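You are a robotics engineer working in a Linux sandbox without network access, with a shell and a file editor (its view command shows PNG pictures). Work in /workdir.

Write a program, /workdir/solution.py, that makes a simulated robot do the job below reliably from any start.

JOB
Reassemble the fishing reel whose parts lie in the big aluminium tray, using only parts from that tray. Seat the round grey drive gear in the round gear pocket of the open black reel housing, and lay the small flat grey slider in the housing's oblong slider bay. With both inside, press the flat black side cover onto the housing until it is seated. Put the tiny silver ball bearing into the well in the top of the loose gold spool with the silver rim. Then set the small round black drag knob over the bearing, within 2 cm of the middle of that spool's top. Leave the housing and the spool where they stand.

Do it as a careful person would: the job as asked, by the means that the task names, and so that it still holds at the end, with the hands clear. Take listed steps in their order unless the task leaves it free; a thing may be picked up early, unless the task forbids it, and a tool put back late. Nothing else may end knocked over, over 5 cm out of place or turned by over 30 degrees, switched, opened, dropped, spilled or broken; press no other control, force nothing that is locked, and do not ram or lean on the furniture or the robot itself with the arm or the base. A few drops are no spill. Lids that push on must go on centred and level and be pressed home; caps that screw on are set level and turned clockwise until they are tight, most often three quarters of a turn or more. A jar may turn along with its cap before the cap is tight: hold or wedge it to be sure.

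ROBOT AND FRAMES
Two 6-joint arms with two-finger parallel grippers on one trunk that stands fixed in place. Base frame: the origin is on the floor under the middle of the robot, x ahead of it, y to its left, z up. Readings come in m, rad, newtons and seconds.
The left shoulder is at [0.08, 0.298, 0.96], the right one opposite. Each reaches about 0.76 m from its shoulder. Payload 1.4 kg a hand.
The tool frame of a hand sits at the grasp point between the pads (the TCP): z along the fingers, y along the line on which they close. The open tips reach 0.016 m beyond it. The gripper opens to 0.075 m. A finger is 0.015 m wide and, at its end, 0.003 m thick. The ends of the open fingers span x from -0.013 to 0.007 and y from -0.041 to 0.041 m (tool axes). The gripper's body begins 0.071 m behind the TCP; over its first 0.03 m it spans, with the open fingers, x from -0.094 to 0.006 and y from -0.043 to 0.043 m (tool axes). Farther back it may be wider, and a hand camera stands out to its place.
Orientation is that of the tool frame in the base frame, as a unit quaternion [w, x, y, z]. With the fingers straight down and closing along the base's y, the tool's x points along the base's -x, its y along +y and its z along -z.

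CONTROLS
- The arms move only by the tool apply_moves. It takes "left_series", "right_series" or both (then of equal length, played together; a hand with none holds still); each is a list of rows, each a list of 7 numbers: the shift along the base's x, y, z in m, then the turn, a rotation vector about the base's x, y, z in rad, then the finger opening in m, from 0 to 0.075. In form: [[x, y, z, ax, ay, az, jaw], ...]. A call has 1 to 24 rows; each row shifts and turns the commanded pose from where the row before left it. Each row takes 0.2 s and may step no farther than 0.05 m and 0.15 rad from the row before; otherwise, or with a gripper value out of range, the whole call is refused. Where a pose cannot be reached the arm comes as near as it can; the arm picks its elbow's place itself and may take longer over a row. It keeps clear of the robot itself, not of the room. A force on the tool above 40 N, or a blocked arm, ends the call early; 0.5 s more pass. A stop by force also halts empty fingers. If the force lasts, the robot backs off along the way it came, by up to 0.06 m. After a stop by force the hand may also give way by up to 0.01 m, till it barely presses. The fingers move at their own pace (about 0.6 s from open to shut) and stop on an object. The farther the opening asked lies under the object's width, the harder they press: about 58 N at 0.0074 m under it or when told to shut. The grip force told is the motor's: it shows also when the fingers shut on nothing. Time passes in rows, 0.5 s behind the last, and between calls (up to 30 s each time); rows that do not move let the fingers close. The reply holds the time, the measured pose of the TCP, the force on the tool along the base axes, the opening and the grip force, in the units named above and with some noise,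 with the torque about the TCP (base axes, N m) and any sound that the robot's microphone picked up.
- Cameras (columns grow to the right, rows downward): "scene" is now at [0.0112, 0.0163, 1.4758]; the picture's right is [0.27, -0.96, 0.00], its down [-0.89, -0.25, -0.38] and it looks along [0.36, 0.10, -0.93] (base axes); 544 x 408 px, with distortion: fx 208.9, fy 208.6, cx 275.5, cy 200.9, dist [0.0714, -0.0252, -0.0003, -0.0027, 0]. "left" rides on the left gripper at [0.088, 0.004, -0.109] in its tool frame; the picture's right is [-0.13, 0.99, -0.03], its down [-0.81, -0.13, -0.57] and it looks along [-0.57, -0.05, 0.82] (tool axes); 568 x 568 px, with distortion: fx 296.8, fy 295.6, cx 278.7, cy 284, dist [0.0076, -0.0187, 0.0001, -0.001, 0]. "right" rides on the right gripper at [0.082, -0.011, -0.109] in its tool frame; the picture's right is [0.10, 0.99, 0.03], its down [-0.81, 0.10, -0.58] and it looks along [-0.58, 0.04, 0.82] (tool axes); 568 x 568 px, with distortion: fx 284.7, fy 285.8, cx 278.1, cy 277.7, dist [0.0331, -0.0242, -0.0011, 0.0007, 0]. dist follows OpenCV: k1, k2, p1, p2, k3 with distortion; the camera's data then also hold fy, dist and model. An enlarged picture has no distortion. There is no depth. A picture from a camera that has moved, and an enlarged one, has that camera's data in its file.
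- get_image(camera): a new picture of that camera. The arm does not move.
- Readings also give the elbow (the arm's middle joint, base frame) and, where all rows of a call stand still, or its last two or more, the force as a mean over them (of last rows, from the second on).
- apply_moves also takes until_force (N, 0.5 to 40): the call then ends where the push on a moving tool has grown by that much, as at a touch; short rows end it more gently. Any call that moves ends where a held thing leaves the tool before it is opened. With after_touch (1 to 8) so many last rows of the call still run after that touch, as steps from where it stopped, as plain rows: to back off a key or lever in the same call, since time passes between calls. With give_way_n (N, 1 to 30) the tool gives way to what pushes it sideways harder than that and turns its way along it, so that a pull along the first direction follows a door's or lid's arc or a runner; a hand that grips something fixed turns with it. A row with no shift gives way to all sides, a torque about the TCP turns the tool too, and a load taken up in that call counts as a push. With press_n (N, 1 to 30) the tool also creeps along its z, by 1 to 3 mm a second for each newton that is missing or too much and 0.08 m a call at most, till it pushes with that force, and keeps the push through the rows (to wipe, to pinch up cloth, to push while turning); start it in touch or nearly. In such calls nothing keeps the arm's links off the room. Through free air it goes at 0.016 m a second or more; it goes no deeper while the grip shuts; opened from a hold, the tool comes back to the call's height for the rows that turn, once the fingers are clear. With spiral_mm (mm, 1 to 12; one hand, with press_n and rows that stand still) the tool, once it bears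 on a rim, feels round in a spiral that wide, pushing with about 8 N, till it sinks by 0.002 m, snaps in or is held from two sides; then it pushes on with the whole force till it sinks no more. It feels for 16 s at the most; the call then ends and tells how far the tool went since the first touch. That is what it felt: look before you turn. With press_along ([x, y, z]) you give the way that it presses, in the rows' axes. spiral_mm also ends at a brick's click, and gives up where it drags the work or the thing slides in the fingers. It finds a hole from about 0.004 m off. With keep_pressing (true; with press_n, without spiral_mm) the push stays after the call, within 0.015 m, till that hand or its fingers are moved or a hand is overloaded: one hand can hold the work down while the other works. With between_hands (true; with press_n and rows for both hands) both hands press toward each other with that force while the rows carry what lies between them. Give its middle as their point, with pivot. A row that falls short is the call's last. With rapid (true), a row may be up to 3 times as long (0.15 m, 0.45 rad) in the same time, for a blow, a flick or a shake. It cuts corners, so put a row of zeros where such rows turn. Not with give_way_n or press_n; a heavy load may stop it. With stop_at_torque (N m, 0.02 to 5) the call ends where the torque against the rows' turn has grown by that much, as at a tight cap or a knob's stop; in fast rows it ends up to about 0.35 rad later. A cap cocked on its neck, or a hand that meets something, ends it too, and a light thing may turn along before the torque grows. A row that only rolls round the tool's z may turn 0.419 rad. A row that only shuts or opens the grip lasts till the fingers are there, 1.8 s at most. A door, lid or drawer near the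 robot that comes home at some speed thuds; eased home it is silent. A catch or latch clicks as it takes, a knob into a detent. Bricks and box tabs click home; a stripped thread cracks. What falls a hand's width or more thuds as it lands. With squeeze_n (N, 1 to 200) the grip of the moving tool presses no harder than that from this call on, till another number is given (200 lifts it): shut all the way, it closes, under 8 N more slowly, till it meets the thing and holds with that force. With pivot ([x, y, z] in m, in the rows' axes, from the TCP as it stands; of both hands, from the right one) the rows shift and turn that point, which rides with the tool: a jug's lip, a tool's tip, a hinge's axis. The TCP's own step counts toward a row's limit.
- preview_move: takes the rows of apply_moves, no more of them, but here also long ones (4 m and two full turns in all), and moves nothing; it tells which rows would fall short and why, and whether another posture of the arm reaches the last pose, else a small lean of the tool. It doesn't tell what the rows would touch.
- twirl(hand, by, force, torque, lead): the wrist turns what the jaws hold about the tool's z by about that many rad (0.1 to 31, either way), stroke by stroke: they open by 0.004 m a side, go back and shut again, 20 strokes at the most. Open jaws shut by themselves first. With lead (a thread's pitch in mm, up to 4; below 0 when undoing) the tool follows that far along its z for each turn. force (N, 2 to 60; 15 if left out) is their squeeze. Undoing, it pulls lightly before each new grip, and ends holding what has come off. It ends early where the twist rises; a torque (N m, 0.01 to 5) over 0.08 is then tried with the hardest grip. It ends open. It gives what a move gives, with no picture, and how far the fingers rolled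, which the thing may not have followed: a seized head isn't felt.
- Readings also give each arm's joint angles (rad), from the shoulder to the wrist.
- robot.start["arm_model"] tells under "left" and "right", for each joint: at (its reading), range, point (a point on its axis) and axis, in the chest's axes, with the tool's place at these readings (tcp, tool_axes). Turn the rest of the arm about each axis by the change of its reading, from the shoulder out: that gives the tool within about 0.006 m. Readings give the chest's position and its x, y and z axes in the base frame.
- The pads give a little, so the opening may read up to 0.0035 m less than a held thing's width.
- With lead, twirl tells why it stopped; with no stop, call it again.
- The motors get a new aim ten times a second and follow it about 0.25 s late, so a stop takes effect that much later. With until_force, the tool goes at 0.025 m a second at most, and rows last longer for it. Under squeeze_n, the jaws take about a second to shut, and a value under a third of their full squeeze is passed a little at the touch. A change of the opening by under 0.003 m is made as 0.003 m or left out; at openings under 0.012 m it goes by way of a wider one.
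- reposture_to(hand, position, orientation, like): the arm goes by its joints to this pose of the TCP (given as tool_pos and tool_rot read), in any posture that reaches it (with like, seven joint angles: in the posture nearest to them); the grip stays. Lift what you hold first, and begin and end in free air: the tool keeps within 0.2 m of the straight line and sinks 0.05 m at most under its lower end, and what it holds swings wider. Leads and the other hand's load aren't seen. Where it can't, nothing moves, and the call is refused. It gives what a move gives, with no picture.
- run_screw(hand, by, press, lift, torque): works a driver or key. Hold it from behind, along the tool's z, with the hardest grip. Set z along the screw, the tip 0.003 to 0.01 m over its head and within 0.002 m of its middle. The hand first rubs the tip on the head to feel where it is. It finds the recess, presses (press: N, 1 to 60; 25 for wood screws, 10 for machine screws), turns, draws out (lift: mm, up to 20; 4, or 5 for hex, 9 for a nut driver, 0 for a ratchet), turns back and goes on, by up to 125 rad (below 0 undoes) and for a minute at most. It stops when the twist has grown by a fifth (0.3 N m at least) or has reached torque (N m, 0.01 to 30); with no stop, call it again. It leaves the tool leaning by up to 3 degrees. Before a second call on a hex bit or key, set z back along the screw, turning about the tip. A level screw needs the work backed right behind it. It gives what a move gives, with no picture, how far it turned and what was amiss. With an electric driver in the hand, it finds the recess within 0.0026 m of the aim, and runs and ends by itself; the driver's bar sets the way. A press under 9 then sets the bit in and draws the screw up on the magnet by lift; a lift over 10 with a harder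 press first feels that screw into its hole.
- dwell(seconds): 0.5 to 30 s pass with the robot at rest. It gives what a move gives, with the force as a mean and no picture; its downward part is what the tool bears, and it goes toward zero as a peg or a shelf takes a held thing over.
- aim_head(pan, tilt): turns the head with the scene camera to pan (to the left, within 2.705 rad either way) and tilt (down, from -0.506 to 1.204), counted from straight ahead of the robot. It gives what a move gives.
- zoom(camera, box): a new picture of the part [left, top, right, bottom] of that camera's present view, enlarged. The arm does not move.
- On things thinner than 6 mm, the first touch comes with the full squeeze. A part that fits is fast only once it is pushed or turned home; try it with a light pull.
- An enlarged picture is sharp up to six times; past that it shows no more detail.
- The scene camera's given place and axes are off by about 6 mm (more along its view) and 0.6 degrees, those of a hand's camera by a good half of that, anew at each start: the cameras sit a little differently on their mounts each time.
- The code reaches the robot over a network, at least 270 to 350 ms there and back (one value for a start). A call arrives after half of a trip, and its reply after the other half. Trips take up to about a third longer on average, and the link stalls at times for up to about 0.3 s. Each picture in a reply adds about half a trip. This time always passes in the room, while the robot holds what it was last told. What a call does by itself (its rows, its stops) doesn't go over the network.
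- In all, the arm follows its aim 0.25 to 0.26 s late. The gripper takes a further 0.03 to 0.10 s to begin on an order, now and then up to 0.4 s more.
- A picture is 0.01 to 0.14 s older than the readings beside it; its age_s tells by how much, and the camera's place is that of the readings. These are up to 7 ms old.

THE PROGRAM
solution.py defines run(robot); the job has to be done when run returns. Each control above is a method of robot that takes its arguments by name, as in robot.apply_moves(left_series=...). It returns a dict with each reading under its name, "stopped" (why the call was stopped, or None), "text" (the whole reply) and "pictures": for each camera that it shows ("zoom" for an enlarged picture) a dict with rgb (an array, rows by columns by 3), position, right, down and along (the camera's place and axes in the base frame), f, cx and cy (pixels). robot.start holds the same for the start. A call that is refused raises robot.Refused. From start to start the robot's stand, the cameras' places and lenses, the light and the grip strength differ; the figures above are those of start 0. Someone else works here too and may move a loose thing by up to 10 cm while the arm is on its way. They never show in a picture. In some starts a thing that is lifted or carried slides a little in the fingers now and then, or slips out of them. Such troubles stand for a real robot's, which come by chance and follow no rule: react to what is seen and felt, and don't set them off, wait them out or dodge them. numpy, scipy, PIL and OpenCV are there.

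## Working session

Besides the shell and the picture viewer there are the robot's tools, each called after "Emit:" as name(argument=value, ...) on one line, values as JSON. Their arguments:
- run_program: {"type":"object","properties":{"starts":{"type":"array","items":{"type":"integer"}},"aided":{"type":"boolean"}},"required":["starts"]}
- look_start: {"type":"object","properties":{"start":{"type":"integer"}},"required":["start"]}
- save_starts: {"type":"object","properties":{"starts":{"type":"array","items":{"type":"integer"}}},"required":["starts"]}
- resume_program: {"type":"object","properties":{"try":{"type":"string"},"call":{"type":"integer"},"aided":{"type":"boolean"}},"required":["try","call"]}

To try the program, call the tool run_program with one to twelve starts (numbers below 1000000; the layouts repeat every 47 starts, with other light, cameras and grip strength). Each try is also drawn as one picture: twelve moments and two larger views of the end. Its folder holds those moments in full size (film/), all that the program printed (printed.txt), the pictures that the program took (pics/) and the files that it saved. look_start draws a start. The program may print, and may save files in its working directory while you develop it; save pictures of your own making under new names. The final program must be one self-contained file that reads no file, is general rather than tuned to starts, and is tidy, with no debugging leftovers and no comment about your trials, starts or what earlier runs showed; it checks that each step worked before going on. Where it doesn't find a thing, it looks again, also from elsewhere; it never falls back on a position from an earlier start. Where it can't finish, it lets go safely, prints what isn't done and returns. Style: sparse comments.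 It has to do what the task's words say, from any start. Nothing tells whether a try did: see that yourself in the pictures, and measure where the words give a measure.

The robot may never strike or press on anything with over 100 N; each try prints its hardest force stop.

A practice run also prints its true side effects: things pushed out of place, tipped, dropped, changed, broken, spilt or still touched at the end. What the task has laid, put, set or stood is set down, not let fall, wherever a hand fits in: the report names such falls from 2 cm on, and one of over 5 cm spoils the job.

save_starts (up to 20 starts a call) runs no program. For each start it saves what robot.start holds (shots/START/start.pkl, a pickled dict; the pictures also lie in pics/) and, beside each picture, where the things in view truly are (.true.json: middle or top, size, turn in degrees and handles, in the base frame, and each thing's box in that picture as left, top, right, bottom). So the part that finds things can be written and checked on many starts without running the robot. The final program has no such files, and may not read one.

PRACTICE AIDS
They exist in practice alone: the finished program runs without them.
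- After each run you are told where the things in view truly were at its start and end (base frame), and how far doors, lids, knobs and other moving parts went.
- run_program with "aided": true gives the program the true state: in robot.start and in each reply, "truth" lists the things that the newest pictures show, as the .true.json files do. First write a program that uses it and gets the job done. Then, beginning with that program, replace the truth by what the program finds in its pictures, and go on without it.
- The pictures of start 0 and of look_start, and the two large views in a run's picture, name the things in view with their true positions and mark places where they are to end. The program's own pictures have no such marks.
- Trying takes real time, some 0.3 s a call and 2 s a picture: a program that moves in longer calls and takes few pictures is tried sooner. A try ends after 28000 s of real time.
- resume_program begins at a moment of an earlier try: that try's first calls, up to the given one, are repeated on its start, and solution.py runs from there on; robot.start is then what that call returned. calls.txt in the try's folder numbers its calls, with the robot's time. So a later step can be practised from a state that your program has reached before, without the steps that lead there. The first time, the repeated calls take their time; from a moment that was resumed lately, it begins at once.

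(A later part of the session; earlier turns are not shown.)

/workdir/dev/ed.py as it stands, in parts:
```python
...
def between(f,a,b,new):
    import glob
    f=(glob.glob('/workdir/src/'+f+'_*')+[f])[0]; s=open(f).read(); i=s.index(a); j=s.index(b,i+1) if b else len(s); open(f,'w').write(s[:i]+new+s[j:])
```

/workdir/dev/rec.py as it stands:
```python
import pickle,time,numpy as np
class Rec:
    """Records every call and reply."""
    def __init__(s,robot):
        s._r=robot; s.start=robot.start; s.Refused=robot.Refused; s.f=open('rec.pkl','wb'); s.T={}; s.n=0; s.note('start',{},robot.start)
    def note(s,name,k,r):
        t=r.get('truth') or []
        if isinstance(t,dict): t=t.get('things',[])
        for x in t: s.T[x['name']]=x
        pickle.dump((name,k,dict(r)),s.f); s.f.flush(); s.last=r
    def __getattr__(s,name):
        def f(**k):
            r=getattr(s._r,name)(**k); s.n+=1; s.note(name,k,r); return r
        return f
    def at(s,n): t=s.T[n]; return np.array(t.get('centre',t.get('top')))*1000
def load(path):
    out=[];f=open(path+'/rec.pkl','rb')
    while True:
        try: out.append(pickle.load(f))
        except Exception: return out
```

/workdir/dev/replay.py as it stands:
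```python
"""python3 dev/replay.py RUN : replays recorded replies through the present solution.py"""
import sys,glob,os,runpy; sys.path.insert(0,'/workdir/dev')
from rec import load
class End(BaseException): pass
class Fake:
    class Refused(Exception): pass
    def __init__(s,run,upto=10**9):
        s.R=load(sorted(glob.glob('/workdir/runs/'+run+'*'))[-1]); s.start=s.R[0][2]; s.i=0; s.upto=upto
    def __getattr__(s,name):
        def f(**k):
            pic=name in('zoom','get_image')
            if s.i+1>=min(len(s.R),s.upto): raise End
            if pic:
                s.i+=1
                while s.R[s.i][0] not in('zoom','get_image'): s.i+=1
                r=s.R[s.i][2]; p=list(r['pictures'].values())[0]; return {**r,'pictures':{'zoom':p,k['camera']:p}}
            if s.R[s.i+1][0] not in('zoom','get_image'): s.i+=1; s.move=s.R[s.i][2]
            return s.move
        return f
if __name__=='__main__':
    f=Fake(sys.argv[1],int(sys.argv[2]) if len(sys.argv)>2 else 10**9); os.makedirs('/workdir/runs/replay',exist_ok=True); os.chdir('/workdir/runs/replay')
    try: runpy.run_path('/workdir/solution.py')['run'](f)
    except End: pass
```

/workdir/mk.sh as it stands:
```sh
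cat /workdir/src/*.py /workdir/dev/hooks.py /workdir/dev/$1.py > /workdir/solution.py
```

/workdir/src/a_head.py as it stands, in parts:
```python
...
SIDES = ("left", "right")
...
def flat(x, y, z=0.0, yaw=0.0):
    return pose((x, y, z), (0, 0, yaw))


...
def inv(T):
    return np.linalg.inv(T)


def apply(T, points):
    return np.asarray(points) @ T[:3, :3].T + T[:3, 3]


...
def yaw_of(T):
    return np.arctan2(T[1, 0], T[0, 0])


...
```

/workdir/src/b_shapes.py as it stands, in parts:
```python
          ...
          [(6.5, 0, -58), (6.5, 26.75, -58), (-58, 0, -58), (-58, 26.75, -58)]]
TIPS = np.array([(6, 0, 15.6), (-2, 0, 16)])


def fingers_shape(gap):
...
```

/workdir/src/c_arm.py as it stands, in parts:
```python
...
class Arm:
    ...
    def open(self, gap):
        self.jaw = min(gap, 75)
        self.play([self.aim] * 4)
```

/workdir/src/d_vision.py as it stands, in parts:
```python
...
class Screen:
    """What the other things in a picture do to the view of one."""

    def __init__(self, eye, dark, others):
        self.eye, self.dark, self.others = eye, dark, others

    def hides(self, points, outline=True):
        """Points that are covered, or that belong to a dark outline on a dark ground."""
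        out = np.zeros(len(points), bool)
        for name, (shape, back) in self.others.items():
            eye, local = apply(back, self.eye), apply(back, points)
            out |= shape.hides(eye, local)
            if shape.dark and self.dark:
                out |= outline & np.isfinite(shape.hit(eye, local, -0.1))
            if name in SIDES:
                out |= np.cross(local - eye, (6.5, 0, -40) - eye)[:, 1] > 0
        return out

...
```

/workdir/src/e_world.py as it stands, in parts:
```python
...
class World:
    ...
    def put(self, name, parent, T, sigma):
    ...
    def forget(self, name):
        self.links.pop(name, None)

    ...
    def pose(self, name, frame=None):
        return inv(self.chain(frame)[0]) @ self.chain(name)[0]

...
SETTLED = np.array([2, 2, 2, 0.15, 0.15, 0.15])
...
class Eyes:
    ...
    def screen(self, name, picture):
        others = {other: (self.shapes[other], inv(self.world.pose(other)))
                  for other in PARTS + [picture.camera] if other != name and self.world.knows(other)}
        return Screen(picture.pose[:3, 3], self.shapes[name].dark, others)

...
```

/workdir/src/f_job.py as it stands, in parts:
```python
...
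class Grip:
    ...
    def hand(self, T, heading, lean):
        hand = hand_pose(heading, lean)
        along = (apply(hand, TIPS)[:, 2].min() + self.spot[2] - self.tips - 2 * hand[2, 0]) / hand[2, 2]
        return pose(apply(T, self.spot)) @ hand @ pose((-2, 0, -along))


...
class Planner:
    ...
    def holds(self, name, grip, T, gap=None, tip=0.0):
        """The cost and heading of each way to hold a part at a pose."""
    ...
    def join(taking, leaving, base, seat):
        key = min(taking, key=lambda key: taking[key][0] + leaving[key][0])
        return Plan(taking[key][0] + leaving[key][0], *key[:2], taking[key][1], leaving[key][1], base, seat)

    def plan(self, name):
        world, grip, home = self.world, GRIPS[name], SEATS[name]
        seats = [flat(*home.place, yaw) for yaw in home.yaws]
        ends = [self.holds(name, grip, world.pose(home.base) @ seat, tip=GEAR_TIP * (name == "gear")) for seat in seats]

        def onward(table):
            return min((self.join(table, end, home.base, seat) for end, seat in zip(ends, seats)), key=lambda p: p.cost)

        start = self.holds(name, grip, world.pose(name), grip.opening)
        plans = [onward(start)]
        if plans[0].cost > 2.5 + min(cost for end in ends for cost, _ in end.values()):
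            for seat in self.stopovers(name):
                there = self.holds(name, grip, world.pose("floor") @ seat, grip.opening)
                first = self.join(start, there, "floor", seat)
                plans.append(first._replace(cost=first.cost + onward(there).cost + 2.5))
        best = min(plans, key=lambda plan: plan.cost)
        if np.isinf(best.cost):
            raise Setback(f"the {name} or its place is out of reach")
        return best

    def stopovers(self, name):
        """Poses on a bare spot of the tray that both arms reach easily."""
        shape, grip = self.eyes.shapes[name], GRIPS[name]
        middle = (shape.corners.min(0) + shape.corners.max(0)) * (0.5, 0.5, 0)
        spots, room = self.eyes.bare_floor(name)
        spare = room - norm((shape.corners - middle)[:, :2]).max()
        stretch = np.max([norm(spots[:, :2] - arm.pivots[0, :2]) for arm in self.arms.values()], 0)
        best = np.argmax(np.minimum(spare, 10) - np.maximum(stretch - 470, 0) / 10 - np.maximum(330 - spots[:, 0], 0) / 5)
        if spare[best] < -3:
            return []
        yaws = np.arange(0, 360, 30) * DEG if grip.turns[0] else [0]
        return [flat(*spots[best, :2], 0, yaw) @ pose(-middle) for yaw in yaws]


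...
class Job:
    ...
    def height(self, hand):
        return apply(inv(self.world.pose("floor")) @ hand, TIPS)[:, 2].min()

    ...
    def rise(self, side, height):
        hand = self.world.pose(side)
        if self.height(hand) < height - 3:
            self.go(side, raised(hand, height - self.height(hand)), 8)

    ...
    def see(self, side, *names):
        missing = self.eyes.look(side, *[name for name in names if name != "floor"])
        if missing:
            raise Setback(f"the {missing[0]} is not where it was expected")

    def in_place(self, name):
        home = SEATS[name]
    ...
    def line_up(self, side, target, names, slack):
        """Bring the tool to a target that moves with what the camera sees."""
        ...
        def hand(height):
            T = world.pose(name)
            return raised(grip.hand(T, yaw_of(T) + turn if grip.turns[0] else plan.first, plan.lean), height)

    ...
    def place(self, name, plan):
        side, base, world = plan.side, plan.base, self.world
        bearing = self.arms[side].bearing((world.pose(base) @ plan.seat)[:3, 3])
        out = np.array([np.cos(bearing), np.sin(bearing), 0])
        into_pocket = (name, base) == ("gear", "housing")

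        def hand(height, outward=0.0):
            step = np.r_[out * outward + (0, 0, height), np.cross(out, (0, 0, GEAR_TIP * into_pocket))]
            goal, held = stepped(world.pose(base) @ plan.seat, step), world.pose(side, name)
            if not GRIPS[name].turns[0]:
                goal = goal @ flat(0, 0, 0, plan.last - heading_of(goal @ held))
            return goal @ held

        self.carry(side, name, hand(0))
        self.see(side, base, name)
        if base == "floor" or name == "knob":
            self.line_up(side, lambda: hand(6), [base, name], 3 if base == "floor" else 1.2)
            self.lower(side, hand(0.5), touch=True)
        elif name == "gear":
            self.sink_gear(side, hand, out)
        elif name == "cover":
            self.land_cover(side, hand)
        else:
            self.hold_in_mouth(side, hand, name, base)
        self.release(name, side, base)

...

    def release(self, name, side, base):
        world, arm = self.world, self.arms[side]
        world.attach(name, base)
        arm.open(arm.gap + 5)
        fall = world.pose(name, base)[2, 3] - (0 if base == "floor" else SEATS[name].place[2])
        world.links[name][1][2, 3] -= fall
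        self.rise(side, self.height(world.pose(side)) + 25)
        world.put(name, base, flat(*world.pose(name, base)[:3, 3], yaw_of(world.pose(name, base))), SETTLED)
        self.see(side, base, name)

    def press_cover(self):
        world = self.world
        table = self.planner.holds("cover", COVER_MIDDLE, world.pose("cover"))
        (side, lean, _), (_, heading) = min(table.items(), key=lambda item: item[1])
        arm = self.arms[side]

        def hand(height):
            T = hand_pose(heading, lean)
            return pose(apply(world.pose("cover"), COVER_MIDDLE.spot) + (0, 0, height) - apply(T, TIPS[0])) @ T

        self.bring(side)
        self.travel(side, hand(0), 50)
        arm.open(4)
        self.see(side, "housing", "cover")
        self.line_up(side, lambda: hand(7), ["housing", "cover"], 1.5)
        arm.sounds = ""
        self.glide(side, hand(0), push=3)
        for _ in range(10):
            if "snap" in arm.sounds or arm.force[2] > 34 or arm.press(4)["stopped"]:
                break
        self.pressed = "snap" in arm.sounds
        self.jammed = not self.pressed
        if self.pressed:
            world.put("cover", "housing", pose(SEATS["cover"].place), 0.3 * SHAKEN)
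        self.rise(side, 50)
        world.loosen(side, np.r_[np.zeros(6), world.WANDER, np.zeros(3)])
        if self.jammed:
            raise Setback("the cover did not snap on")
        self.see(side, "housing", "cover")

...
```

View /workdir/m.png

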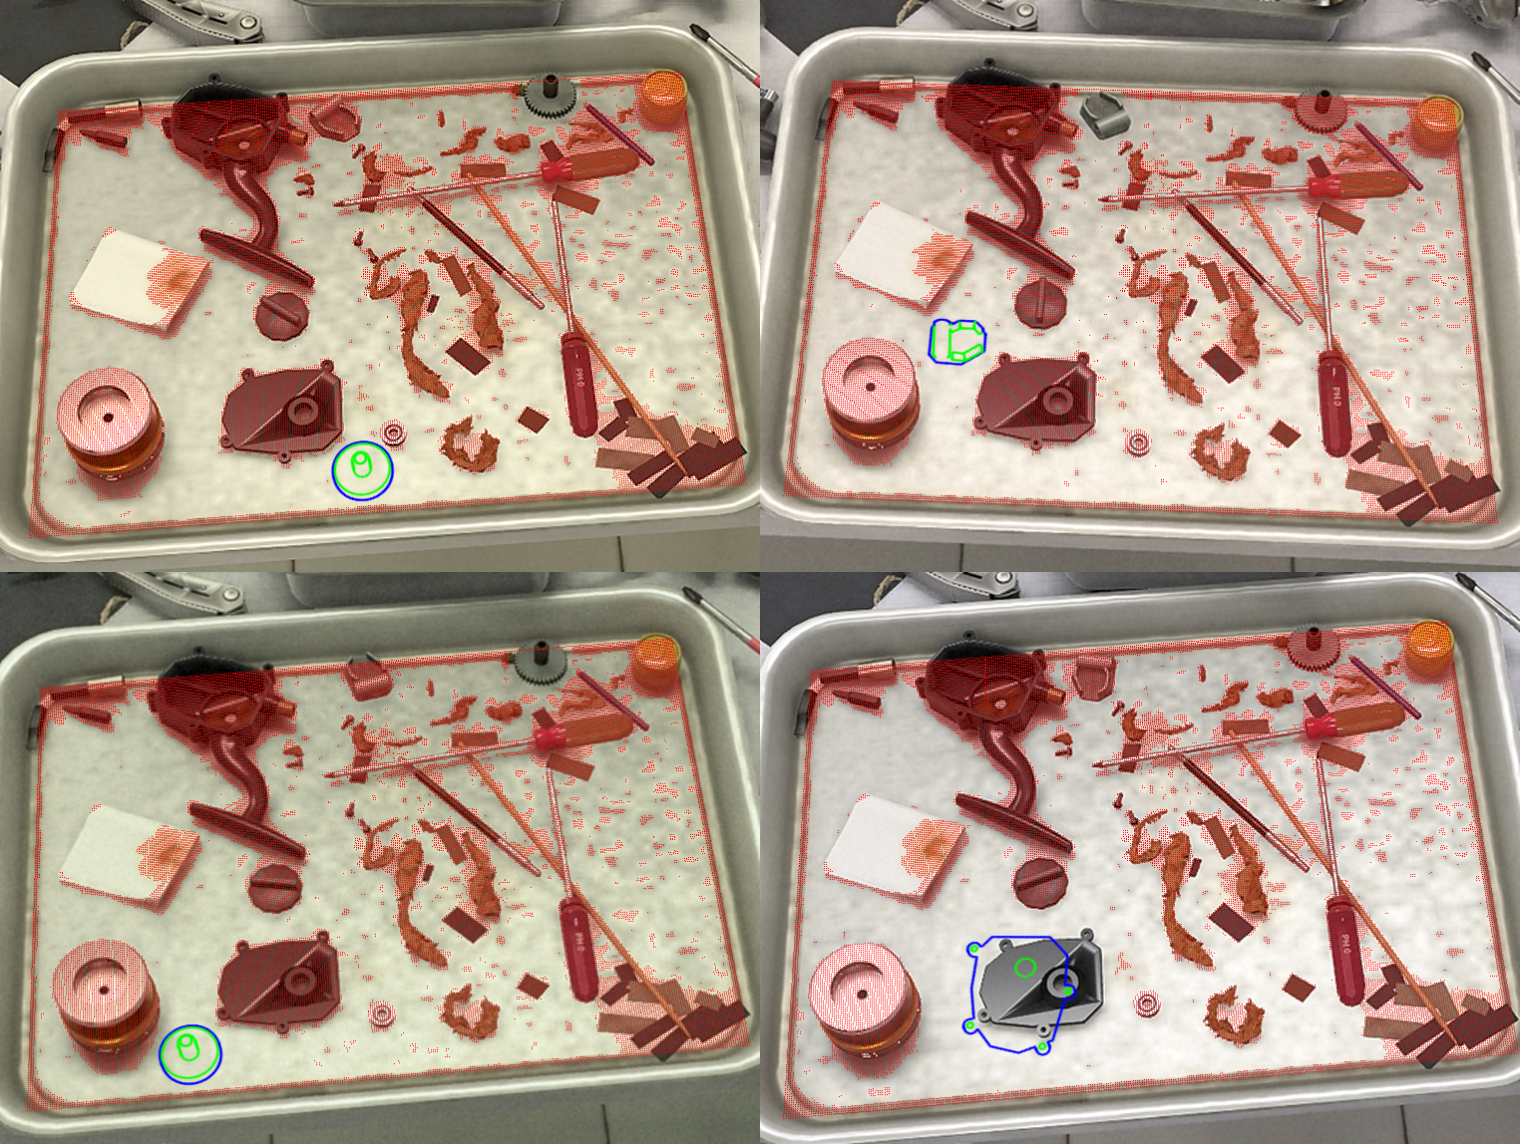

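```bash
cd /workdir && python3 - <<'E'
from dev.ed import *
sub('d','''    def __init__(self, eye, dark, others):
        self.eye, self.dark, self.others = eye, dark, others
''','''    def __init__(self, eye, dark, others, hand):
        self.eye, self.dark, self.others, self.hand = eye, dark, others, hand
''')
sub('d','''            if name in SIDES:
                out |= np.cross(local - eye, (6.5, 0, -40) - eye)[:, 1] > 0
''','''        if self.hand is not None:
            out |= np.cross(points - self.eye, apply(self.hand, KNUCKLE) - self.eye) @ self.hand[:3, 1] > 0
''')
sub('d','for name, (shape, back) in self.others.items():','for shape, back in self.others.values():')
sub('b','''TIPS = np.array([(6, 0, 15.6), (-2, 0, 16)])
''','''TIPS = np.array([(6, 0, 15.6), (-2, 0, 16)])
KNUCKLE = (6.5, 0, -38)  # beyond it the gripper's body blocks the hand camera's view
''')
sub('e','''        return Screen(picture.pose[:3, 3], self.shapes[name].dark, others)''','''        hand = self.world.pose(picture.camera) if picture.camera in SIDES else None
        return Screen(picture.pose[:3, 3], self.shapes[name].dark, others, hand)''')
sub('f','''                there = self.holds(name, grip, world.pose("floor") @ seat, grip.opening)
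                first = self.join(start, there, "floor", seat)''','''                there = self.holds(name, grip, world.pose("tray") @ seat, grip.opening)
                first = self.join(start, there, "tray", seat)''')
sub('f','np.minimum(spare, 10) - np.maximum(stretch - 470, 0) / 10 - np.maximum(330 - spots[:, 0], 0) / 5','np.minimum(spare, 9) - np.maximum(stretch - 480, 0) / 20 - np.maximum(300 - spots[:, 0], 0) / 5')
sub('f','''        return [flat(*spots[best, :2], 0, yaw) @ pose(-middle) for yaw in yaws]''','''        x, y, _ = apply(inv(self.world.pose("tray")), spots[best])
        return [flat(x, y, 0, yaw) @ pose(-middle) for yaw in yaws]''')
sub('f','if name != "floor"]','if name != "tray"]')
sub('f','''        if base == "floor" or name == "knob":
            self.line_up(side, lambda: hand(6), [base, name], 3 if base == "floor" else 1.2)''','''        if base == "tray" or name == "knob":
            self.line_up(side, lambda: hand(6), [base, name], 3 if base == "tray" else 1.2)''')
between('f','    def release(self','    def press_cover','''    def release(self, name, plan):
        world, side = self.world, plan.side
        parent = "floor" if plan.base == "tray" else plan.base
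        T = world.pose(name, parent)
        self.arms[side].open(self.arms[side].gap + 5)
        world.put(name, parent, flat(*T[:2, 3], plan.seat[2, 3], yaw_of(T)), SETTLED)
        self.rise(side, self.height(world.pose(side)) + 25)
        self.see(side, plan.base, name)

''')
sub('f','self.release(name, side, base)','self.release(name, plan)')
sub('f','''        if missing:
            raise''','''        if missing:
            if self.world.parent(missing[0]) not in (*SIDES, "floor"):
                self.world.forget(missing[0])
            raise''')
E
sh mk.sh t_all; for s in 11 12; do python3 dev/replay.py 027_start$s 13 >/dev/null; grep -E '^\[11\] +(left|right)' runs/replay/log.txt; done
```

```text
[11]    right ok sc 0.83 sh 0.35 d [-0.2 -4.4  0.7  0.3 -0.2 -0. ]
[11]    right ok sc 0.67 sh 0.33 d [ 5.4 -3.1 -1.2  0.4  0.2  0.4]
```

Emit:
run_program(starts=[9,11,12,16,21,26], aided=true)

```text
start 9: the program ran to its end; ended at 527 s after 240 calls; force stops 0; side effects: none; picture: runs/028_start9/film.png
truly, at the start (base frame, m): main drive gear middle [0.532, -0.028, 0.779], turned 160.0 degrees; gear pocket top [0.5, 0.129, 0.773], turned -111.0 degrees; oscillation slider middle [0.515, 0.084, 0.775], turned -48.0 degrees; slider bay top [0.507, 0.146, 0.778], turned -111.0 degrees; open reel housing middle [0.477, 0.122, 0.779], turned -111.0 degrees; large ball bearing middle [0.338, 0.046, 0.772], turned 100.0 degrees; gold spool well top [0.336, 0.173, 0.794], turned -85.0 degrees; loose drag knob middle [0.4, 0.102, 0.775], turned -32.0 degrees; gold spool middle [0.336, 0.173, 0.787], turned -85.0 degrees; sandpaper strip middle [0.318, -0.082, 0.771], turned -49.0 degrees; sandpaper strip middle [0.323, -0.074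, 0.771], turned -56.0 degrees; sandpaper strip middle [0.327, -0.062, 0.771], turned -97.0 degrees; sandpaper strip middle [0.33, -0.097, 0.771], turned -54.0 degrees; sandpaper strip middle [0.342, -0.057, 0.771], turned -49.0 degrees; sandpaper strip middle [0.328, -0.104, 0.771], turned -59.0 degrees; sandpaper strip middle [0.34, -0.085, 0.771], turned -158.0 degrees
truly, at the end (base frame, m): main drive gear middle [0.497, 0.129, 0.781], turned -154.0 degrees; gear pocket top [0.497, 0.129, 0.773], turned -110.0 degrees; oscillation slider middle [0.504, 0.146, 0.782], turned 71.0 degrees; slider bay top [0.505, 0.145, 0.778], turned -110.0 degrees; open reel housing middle [0.475, 0.121, 0.779], turned -110.0 degrees; large ball bearing middle [0.335, 0.175, 0.796], turned 118.0 degrees; gold spool well top [0.336, 0.174, 0.794], turned -85.0 degrees; loose drag knob middle [0.336, 0.174, 0.807], turned -27.0 degrees; gold spool middle [0.336, 0.174, 0.787], turned -85.0 degrees; green handled pliers middle [0.395, -0.31, 0.773], turned -165.0 degrees; green handled pliers handle middle [0.389, -0.323, 0.773], turned to 0.0 degrees (shut 0.0, open 32.0); small blue pliers handle middle [0.428, -0.267, 0.772], turned to 0.0 degrees (shut 0.0, open 32.0); small blue pliers middle [0.438, -0.258, 0.772], turned 173.0 degrees; stubby screwdriver middle [0.39, -0.185, 0.78], turned -155.0 degrees; yellow lined reel crank middle [0.489, 0.272, 0.782], turned to 0.0 degrees (shut 0.0, open 360.0); claw hammer middle [0.483, -0.331, 0.779], turned -153.0 degrees
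truly, parts that move: green handled pliers handle turns from 0 (shut) to 32 (open) degrees: 0 at the start, 0 to 0 on the way, 0 at the end; small blue pliers handle turns from 0 (shut) to 32 (open) degrees: 0 at the start, 0 to 0 on the way, 0 at the end; yellow lined reel crank turns from 0 (shut) to 360 (open) degrees: 0 at the start, 0 to 0 on the way, 0 at the end; blue banded reel crank turns from 0 (shut) to 360 (open) degrees: 0 at the start, 0 to 0 on the way, 0 at the end; multitool handle turns from 42 (shut) to 0 (open) degrees: 0 at the start, 0 to 0 on the way, 0 at the end
The reel is assembled.

start 11: the program ran to its end; ended at 447 s after 203 calls; force stops 0; side effects: none; picture: runs/028_start11/film.png
truly, at the start (base frame, m): main drive gear middle [0.581, -0.104, 0.776], turned -84.0 degrees; gear pocket top [0.562, 0.056, 0.77], turned -116.0 degrees; oscillation slider middle [0.58, 0.004, 0.771], turned -91.0 degrees; slider bay top [0.571, 0.071, 0.775], turned -116.0 degrees; open reel housing middle [0.539, 0.051, 0.776], turned -116.0 degrees; large ball bearing middle [0.397, -0.015, 0.769], turned 87.0 degrees; gold spool well top [0.402, 0.113, 0.79], turned -90.0 degrees; loose drag knob middle [0.46, 0.037, 0.772], turned -30.0 degrees; gold spool middle [0.402, 0.113, 0.783], turned -90.0 degrees; green handled pliers handle middle [0.406, -0.362, 0.77], turned to 0.0 degrees (shut 0.0, open 32.0); green handled pliers middle [0.417, -0.352, 0.77], turned 171.0 degrees; reel side cover middle [0.409, 0.037, 0.772], turned -90.0 degrees; small blue pliers handle middle [0.458, -0.333, 0.769], turned to 0.0 degrees (shut 0.0, open 32.0); small blue pliers middle [0.469, -0.325, 0.769], turned 168.0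 degrees; folded used tissue middle [0.484, 0.107, 0.77], its own corners [[0.478, 0.14, 0.768], [0.475, 0.139, 0.768], [0.475, 0.139, 0.768], [0.478, 0.139, 0.769]], 29% lying open; stubby screwdriver middle [0.449, -0.255, 0.777], turned -175.0 degrees
truly, at the end (base frame, m): main drive gear middle [0.561, 0.055, 0.778], turned -53.0 degrees; gear pocket top [0.561, 0.056, 0.77], turned -115.0 degrees; oscillation slider middle [0.569, 0.073, 0.779], turned -114.0 degrees; slider bay top [0.57, 0.071, 0.775], turned -115.0 degrees; open reel housing middle [0.538, 0.05, 0.776], turned -115.0 degrees; large ball bearing middle [0.403, 0.114, 0.792], turned 103.0 degrees; gold spool well top [0.402, 0.113, 0.79], turned -90.0 degrees; loose drag knob middle [0.401, 0.113, 0.804], turned -25.0 degrees; gold spool middle [0.402, 0.113, 0.783], turned -90.0 degrees; green handled pliers middle [0.417, -0.352, 0.77], turned 171.0 degrees; green handled pliers handle middle [0.406, -0.362, 0.77], turned to 0.0 degrees (shut 0.0, open 32.0); stubby screwdriver middle [0.449, -0.255, 0.777], turned -175.0 degrees; small blue pliers handle middle [0.458, -0.333, 0.769], turned to 0.0 degrees (shut 0.0, open 32.0); small blue pliers middle [0.469, -0.325, 0.769], turned 168.0 degrees; sandpaper strip middle [0.372, -0.163, 0.768], turned -64.0 degrees; sandpaper strip middle [0.374, -0.156, 0.768], turned -58.0 degrees
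truly, parts that move: green handled pliers handle turns from 0 (shut) to 32 (open) degrees: 0 at the start, 0 to 0 on the way, 0 at the end; small blue pliers handle turns from 0 (shut) to 32 (open) degrees: 0 at the start, 0 to 0 on the way, 0 at the end; blue banded reel crank turns from 0 (shut) to 360 (open) degrees: 0 at the start, 0 to 0 on the way, 0 at the end; multitool handle turns from 42 (shut) to 0 (open) degrees: 0 at the start, 0 to 0 on the way, 0 at the end
The reel is assembled.

start 12: the program ran to its end; ended at 421 s after 189 calls; force stops 0; side effects: none; picture: runs/028_start12/film.png
truly, at the start (base frame, m): main drive gear middle [0.474, -0.143, 0.769], turned 159.0 degrees; gear pocket top [0.472, 0.018, 0.763], turned -122.0 degrees; oscillation slider middle [0.48, -0.031, 0.764], turned 115.0 degrees; slider bay top [0.483, 0.033, 0.768], turned -122.0 degrees; open reel housing middle [0.449, 0.016, 0.769], turned -122.0 degrees; large ball bearing middle [0.302, -0.031, 0.762], turned -98.0 degrees; gold spool well top [0.321, 0.093, 0.783], turned -96.0 degrees; loose drag knob middle [0.37, 0.011, 0.765], turned 11.0 degrees; gold spool middle [0.321, 0.093, 0.776], turned -96.0 degrees; green handled pliers handle middle [0.283, -0.385, 0.763], turned to 0.0 degrees (shut 0.0, open 32.0); green handled pliers middle [0.294, -0.376, 0.763], turned 169.0 degrees; fresh tissue middle [0.387, -0.554, 0.797], its own corners [[0.446, -0.509, 0.798], [0.322, -0.519, 0.8], [0.328, -0.598, 0.786], [0.452, -0.588, 0.788]], 100% lying open; claw hammer middle [0.366, -0.43, 0.769], turned -164.0 degrees; striped tissue pack middle [0.389, -0.523, 0.776]; small blue pliers handle middle [0.325, -0.356, 0.762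], turned to 0.0 degrees (shut 0.0, open 32.0); folded used tissue middle [0.401, 0.078, 0.763], its own corners [[0.399, 0.111, 0.761], [0.396, 0.111, 0.761], [0.396, 0.111, 0.761], [0.399, 0.111, 0.762]], 29% lying open
truly, at the end (base frame, m): main drive gear middle [0.469, 0.016, 0.771], turned -155.0 degrees; gear pocket top [0.469, 0.016, 0.763], turned -124.0 degrees; oscillation slider middle [0.48, 0.032, 0.772], turned 56.0 degrees; slider bay top [0.48, 0.03, 0.768], turned -124.0 degrees; open reel housing middle [0.446, 0.014, 0.769], turned -124.0 degrees; large ball bearing middle [0.32, 0.094, 0.785], turned -82.0 degrees; gold spool well top [0.32, 0.093, 0.783], turned -97.0 degrees; loose drag knob middle [0.32, 0.093, 0.797], turned 21.0 degrees; gold spool middle [0.32, 0.093, 0.776], turned -97.0 degrees; bottle cap middle [0.507, -0.357, 0.965], turned -96.0 degrees; green handled pliers middle [0.294, -0.376, 0.763], turned 169.0 degrees; stubby screwdriver middle [0.309, -0.265, 0.77], turned -155.0 degrees; small blue pliers middle [0.337, -0.349, 0.762], turned 161.0 degrees; small blue pliers handle middle [0.325, -0.356, 0.762], turned to 0.0 degrees (shut 0.0, open 32.0); green handled pliers handle middle [0.283, -0.385, 0.763], turned to 0.0 degrees (shut 0.0, open 32.0); green degreaser bottle middle [0.507, -0.357, 0.863], turned -96.0 degrees
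truly, parts that move: green handled pliers handle turns from 0 (shut) to 32 (open) degrees: 0 at the start, 0 to 0 on the way, 0 at the end; small blue pliers handle turns from 0 (shut) to 32 (open) degrees: 0 at the start, 0 to 0 on the way, 0 at the end; blue banded reel crank turns from 0 (shut) to 360 (open) degrees: 0 at the start, 0 to 0 on the way, 0 at the end
The reel is assembled.

start 16: the program ran to its end; ended at 416 s after 191 calls; force stops 0; side effects: none; picture: runs/028_start16/film.png
truly, at the start (base frame, m): main drive gear middle [0.582, -0.082, 0.768], turned -90.0 degrees; gear pocket top [0.562, 0.078, 0.762], turned -116.0 degrees; oscillation slider middle [0.58, 0.02, 0.764], turned -91.0 degrees; slider bay top [0.571, 0.093, 0.767], turned -116.0 degrees; open reel housing middle [0.539, 0.073, 0.769], turned -116.0 degrees; large ball bearing middle [0.389, 0.006, 0.762], turned 93.0 degrees; gold spool well top [0.403, 0.135, 0.783], turned -90.0 degrees; loose drag knob middle [0.461, 0.059, 0.765], turned 104.0 degrees; gold spool middle [0.403, 0.135, 0.776], turned -90.0 degrees; folded used tissue middle [0.485, 0.129, 0.762], its own corners [[0.479, 0.162, 0.76], [0.476, 0.161, 0.761], [0.476, 0.161, 0.761], [0.479, 0.161, 0.762]], 29% lying open; reel side cover middle [0.409, 0.059, 0.764], turned -90.0 degrees; yellow lined reel crank middle [0.564, 0.221, 0.771], turned to 0.0 degrees (shut 0.0, open 360.0); green handled pliers handle middle [0.421, -0.345, 0.763], turned to 0.0 degrees (shut 0.0, open 32.0); green handled pliers middle [0.431, -0.334, 0.763], turned 176.0 degrees; medium flat screwdriver bit middle [0.565, 0.175, 0.763], turned 139.0 degrees; large cross screwdriver bit middle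 [0.572, 0.15, 0.763], turned -175.0 degrees
truly, at the end (base frame, m): main drive gear middle [0.561, 0.075, 0.771], turned -76.0 degrees; gear pocket top [0.56, 0.075, 0.762], turned -116.0 degrees; oscillation slider middle [0.569, 0.091, 0.771], turned -115.0 degrees; slider bay top [0.569, 0.091, 0.767], turned -116.0 degrees; open reel housing middle [0.537, 0.07, 0.769], turned -116.0 degrees; large ball bearing middle [0.404, 0.133, 0.785], turned 108.0 degrees; gold spool well top [0.403, 0.135, 0.783], turned -90.0 degrees; loose drag knob middle [0.402, 0.136, 0.797], turned 110.0 degrees; gold spool middle [0.403, 0.135, 0.776], turned -90.0 degrees; green handled pliers handle middle [0.421, -0.345, 0.763], turned to 0.0 degrees (shut 0.0, open 32.0); green handled pliers middle [0.431, -0.334, 0.763], turned 176.0 degrees; stubby screwdriver middle [0.427, -0.234, 0.769], turned 172.0 degrees; small blue pliers handle middle [0.459, -0.311, 0.762], turned to 0.0 degrees (shut 0.0, open 32.0); small blue pliers middle [0.47, -0.303, 0.762], turned 168.0 degrees; sandpaper strip middle [0.372, -0.141, 0.76], turned -64.0 degrees; sandpaper strip middle [0.383, -0.137, 0.76], turned -119.0 degrees
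truly, parts that move: yellow lined reel crank turns from 0 (shut) to 360 (open) degrees: 0 at the start, 0 to 0 on the way, 0 at the end; green handled pliers handle turns from 0 (shut) to 32 (open) degrees: 0 at the start, 0 to 0 on the way, 0 at the end; small blue pliers handle turns from 0 (shut) to 32 (open) degrees: 0 at the start, 0 to 0 on the way, 0 at the end; blue banded reel crank turns from 0 (shut) to 360 (open) degrees: 0 at the start, 0 to 0 on the way, 0 at the end; multitool handle turns from 42 (shut) to 0 (open) degrees: 0 at the start, 0 to 0 on the way, 0 at the end
The reel is assembled.

start 21: the program ran to its end; ended at 485 s after 215 calls; force stops 0; side effects: none; picture: runs/028_start21/film.png
truly, at the start (base frame, m): main drive gear middle [0.583, -0.021, 0.763], turned 114.0 degrees; gear pocket top [0.548, 0.136, 0.757], turned -110.0 degrees; oscillation slider middle [0.574, 0.067, 0.758], turned 110.0 degrees; slider bay top [0.556, 0.152, 0.762], turned -110.0 degrees; open reel housing middle [0.526, 0.129, 0.763], turned -110.0 degrees; large ball bearing middle [0.382, 0.054, 0.756], turned -94.0 degrees; gold spool well top [0.384, 0.177, 0.777], turned -84.0 degrees; loose drag knob middle [0.449, 0.107, 0.759], turned 174.0 degrees; gold spool middle [0.384, 0.177, 0.77], turned -84.0 degrees; green handled pliers handle middle [0.448, -0.298, 0.757], turned to 0.0 degrees (shut 0.0, open 32.0); fresh tissue middle [0.585, -0.442, 0.791], its own corners [[0.633, -0.385, 0.792], [0.514, -0.421, 0.794], [0.537, -0.497, 0.78], [0.656, -0.461, 0.782]], 100% lying open; green handled pliers middle [0.457, -0.287, 0.757], turned -179.0 degrees; striped tissue pack middle [0.581, -0.411, 0.77];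 reel side cover middle [0.398, 0.103, 0.759], turned -84.0 degrees; small blue pliers handle middle [0.483, -0.261, 0.756], turned to 0.0 degrees (shut 0.0, open 32.0); claw hammer middle [0.538, -0.325, 0.763], turned -152.0 degrees
truly, at the end (base frame, m): main drive gear middle [0.546, 0.136, 0.765], turned 142.0 degrees; gear pocket top [0.546, 0.136, 0.757], turned -110.0 degrees; oscillation slider middle [0.555, 0.153, 0.766], turned 70.0 degrees; slider bay top [0.553, 0.152, 0.762], turned -110.0 degrees; open reel housing middle [0.524, 0.128, 0.763], turned -110.0 degrees; large ball bearing middle [0.385, 0.178, 0.779], turned -77.0 degrees; gold spool well top [0.384, 0.179, 0.777], turned -84.0 degrees; loose drag knob middle [0.386, 0.178, 0.791], turned -180.0 degrees; gold spool middle [0.384, 0.179, 0.77], turned -84.0 degrees; green handled pliers handle middle [0.448, -0.298, 0.757], turned to 0.0 degrees (shut 0.0, open 32.0); green handled pliers middle [0.457, -0.287, 0.757], turned -179.0 degrees; stubby screwdriver middle [0.456, -0.191, 0.764], turned -156.0 degrees; small blue pliers handle middle [0.483, -0.261, 0.756], turned to 0.0 degrees (shut 0.0, open 32.0); small blue pliers middle [0.493, -0.252, 0.756], turned 174.0 degrees; folded used tissue middle [0.466, 0.18, 0.757], its own corners [[0.457, 0.211, 0.755], [0.454, 0.211, 0.755], [0.454, 0.21, 0.755], [0.457, 0.211, 0.756]], 28% lying open; yellow lined reel crank middle [0.536, 0.279, 0.765], turned to 0.0 degrees (shut 0.0, open 360.0)
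truly, parts that move: green handled pliers handle turns from 0 (shut) to 32 (open) degrees: 0 at the start, 0 to 0 on the way, 0 at the end; small blue pliers handle turns from 0 (shut) to 32 (open) degrees: 0 at the start, 0 to 0 on the way, 0 at the end; yellow lined reel crank turns from 0 (shut) to 360 (open) degrees: 0 at the start, 0 to 0 on the way, 0 at the end; blue banded reel crank turns from 0 (shut) to 360 (open) degrees: 0 at the start, 0 to 0 on the way, 0 at the end
The reel is assembled.

start 26: the program ran to its end; ended at 646 s after 251 calls; force stops 0; side effects: none; picture: runs/028_start26/film.png
truly, at the start (base frame, m): main drive gear middle [0.563, -0.161, 0.766], turned -16.0 degrees; gear pocket top [0.556, -0.001, 0.76], turned -120.0 degrees; oscillation slider middle [0.571, -0.051, 0.762], turned 112.0 degrees; slider bay top [0.566, 0.014, 0.765], turned -120.0 degrees; open reel housing middle [0.533, -0.004, 0.766], turned -120.0 degrees; large ball bearing middle [0.385, -0.057, 0.76], turned -86.0 degrees; gold spool well top [0.402, 0.069, 0.781], turned -94.0 degrees; loose drag knob middle [0.453, -0.012, 0.763], turned -13.0 degrees; gold spool middle [0.402, 0.069, 0.774], turned -94.0 degrees; green handled pliers handle middle [0.381, -0.411, 0.76], turned to 0.0 degrees (shut 0.0, open 32.0); fresh tissue middle [0.491, -0.576, 0.794], its own corners [[0.548, -0.529, 0.795], [0.424, -0.543, 0.797], [0.433, -0.621, 0.783], [0.557, -0.607, 0.785]], 100% lying open; green handled pliers middle [0.392, -0.401, 0.76], turned 171.0 degrees; striped tissue pack middle [0.492, -0.545, 0.773]; folded used tissue middle [0.483, 0.057, 0.76], its own corners [[0.479, 0.09, 0.758], [0.476, 0.09, 0.758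], [0.476, 0.089, 0.759], [0.479, 0.089, 0.759]], 29% lying open; claw hammer middle [0.465, -0.453, 0.766], turned -162.0 degrees; small blue pliers handle middle [0.421, -0.38, 0.759], turned to 0.0 degrees (shut 0.0, open 32.0)
truly, at the end (base frame, m): main drive gear middle [0.554, -0.003, 0.769], turned 16.0 degrees; gear pocket top [0.554, -0.003, 0.76], turned -121.0 degrees; oscillation slider middle [0.567, 0.011, 0.769], turned 59.0 degrees; slider bay top [0.565, 0.012, 0.765], turned -121.0 degrees; open reel housing middle [0.531, -0.006, 0.766], turned -121.0 degrees; large ball bearing middle [0.386, -0.058, 0.76], turned -86.0 degrees; gold spool well top [0.402, 0.068, 0.781], turned -94.0 degrees; loose drag knob middle [0.455, -0.01, 0.763], turned -13.0 degrees; gold spool middle [0.402, 0.068, 0.774], turned -94.0 degrees; stubby screwdriver middle [0.397, -0.305, 0.767], turned -172.0 degrees; green handled pliers middle [0.392, -0.401, 0.76], turned 171.0 degrees; green handled pliers handle middle [0.381, -0.411, 0.76], turned to 0.0 degrees (shut 0.0, open 32.0); small blue pliers middle [0.433, -0.373, 0.759], turned 163.0 degrees; small blue pliers handle middle [0.421, -0.38, 0.759], turned to 0.0 degrees (shut 0.0, open 32.0); sandpaper strip middle [0.349, -0.204, 0.758], turned -68.0 degrees; sandpaper strip middle [0.36, -0.201, 0.758], turned -123.0 degrees
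truly, parts that move: green handled pliers handle turns from 0 (shut) to 32 (open) degrees: 0 at the start, 0 to 0 on the way, 0 at the end; small blue pliers handle turns from 0 (shut) to 32 (open) degrees: 0 at the start, 0 to 0 on the way, 0 at the end; blue banded reel crank turns from 0 (shut) to 360 (open) degrees: 0 at the start, 0 to 0 on the way, 0 at the end
Setback: the left arm was stopped: stopped in row 4 (left hand): the held thing left the tool; the commanded pose is now the measured one.
Setback: the cover is not where it was expected.
Setback: a pose is out of the left arm's reach.
Setback: a pose is out of the left arm's reach.
Setback: the cover is not where it was expected.
Setback: a pose is out of the left arm's reach.
Setback: the fingers do not get down to the cover.
Not done, these parts are not fitted: cover, bearing, knob
```

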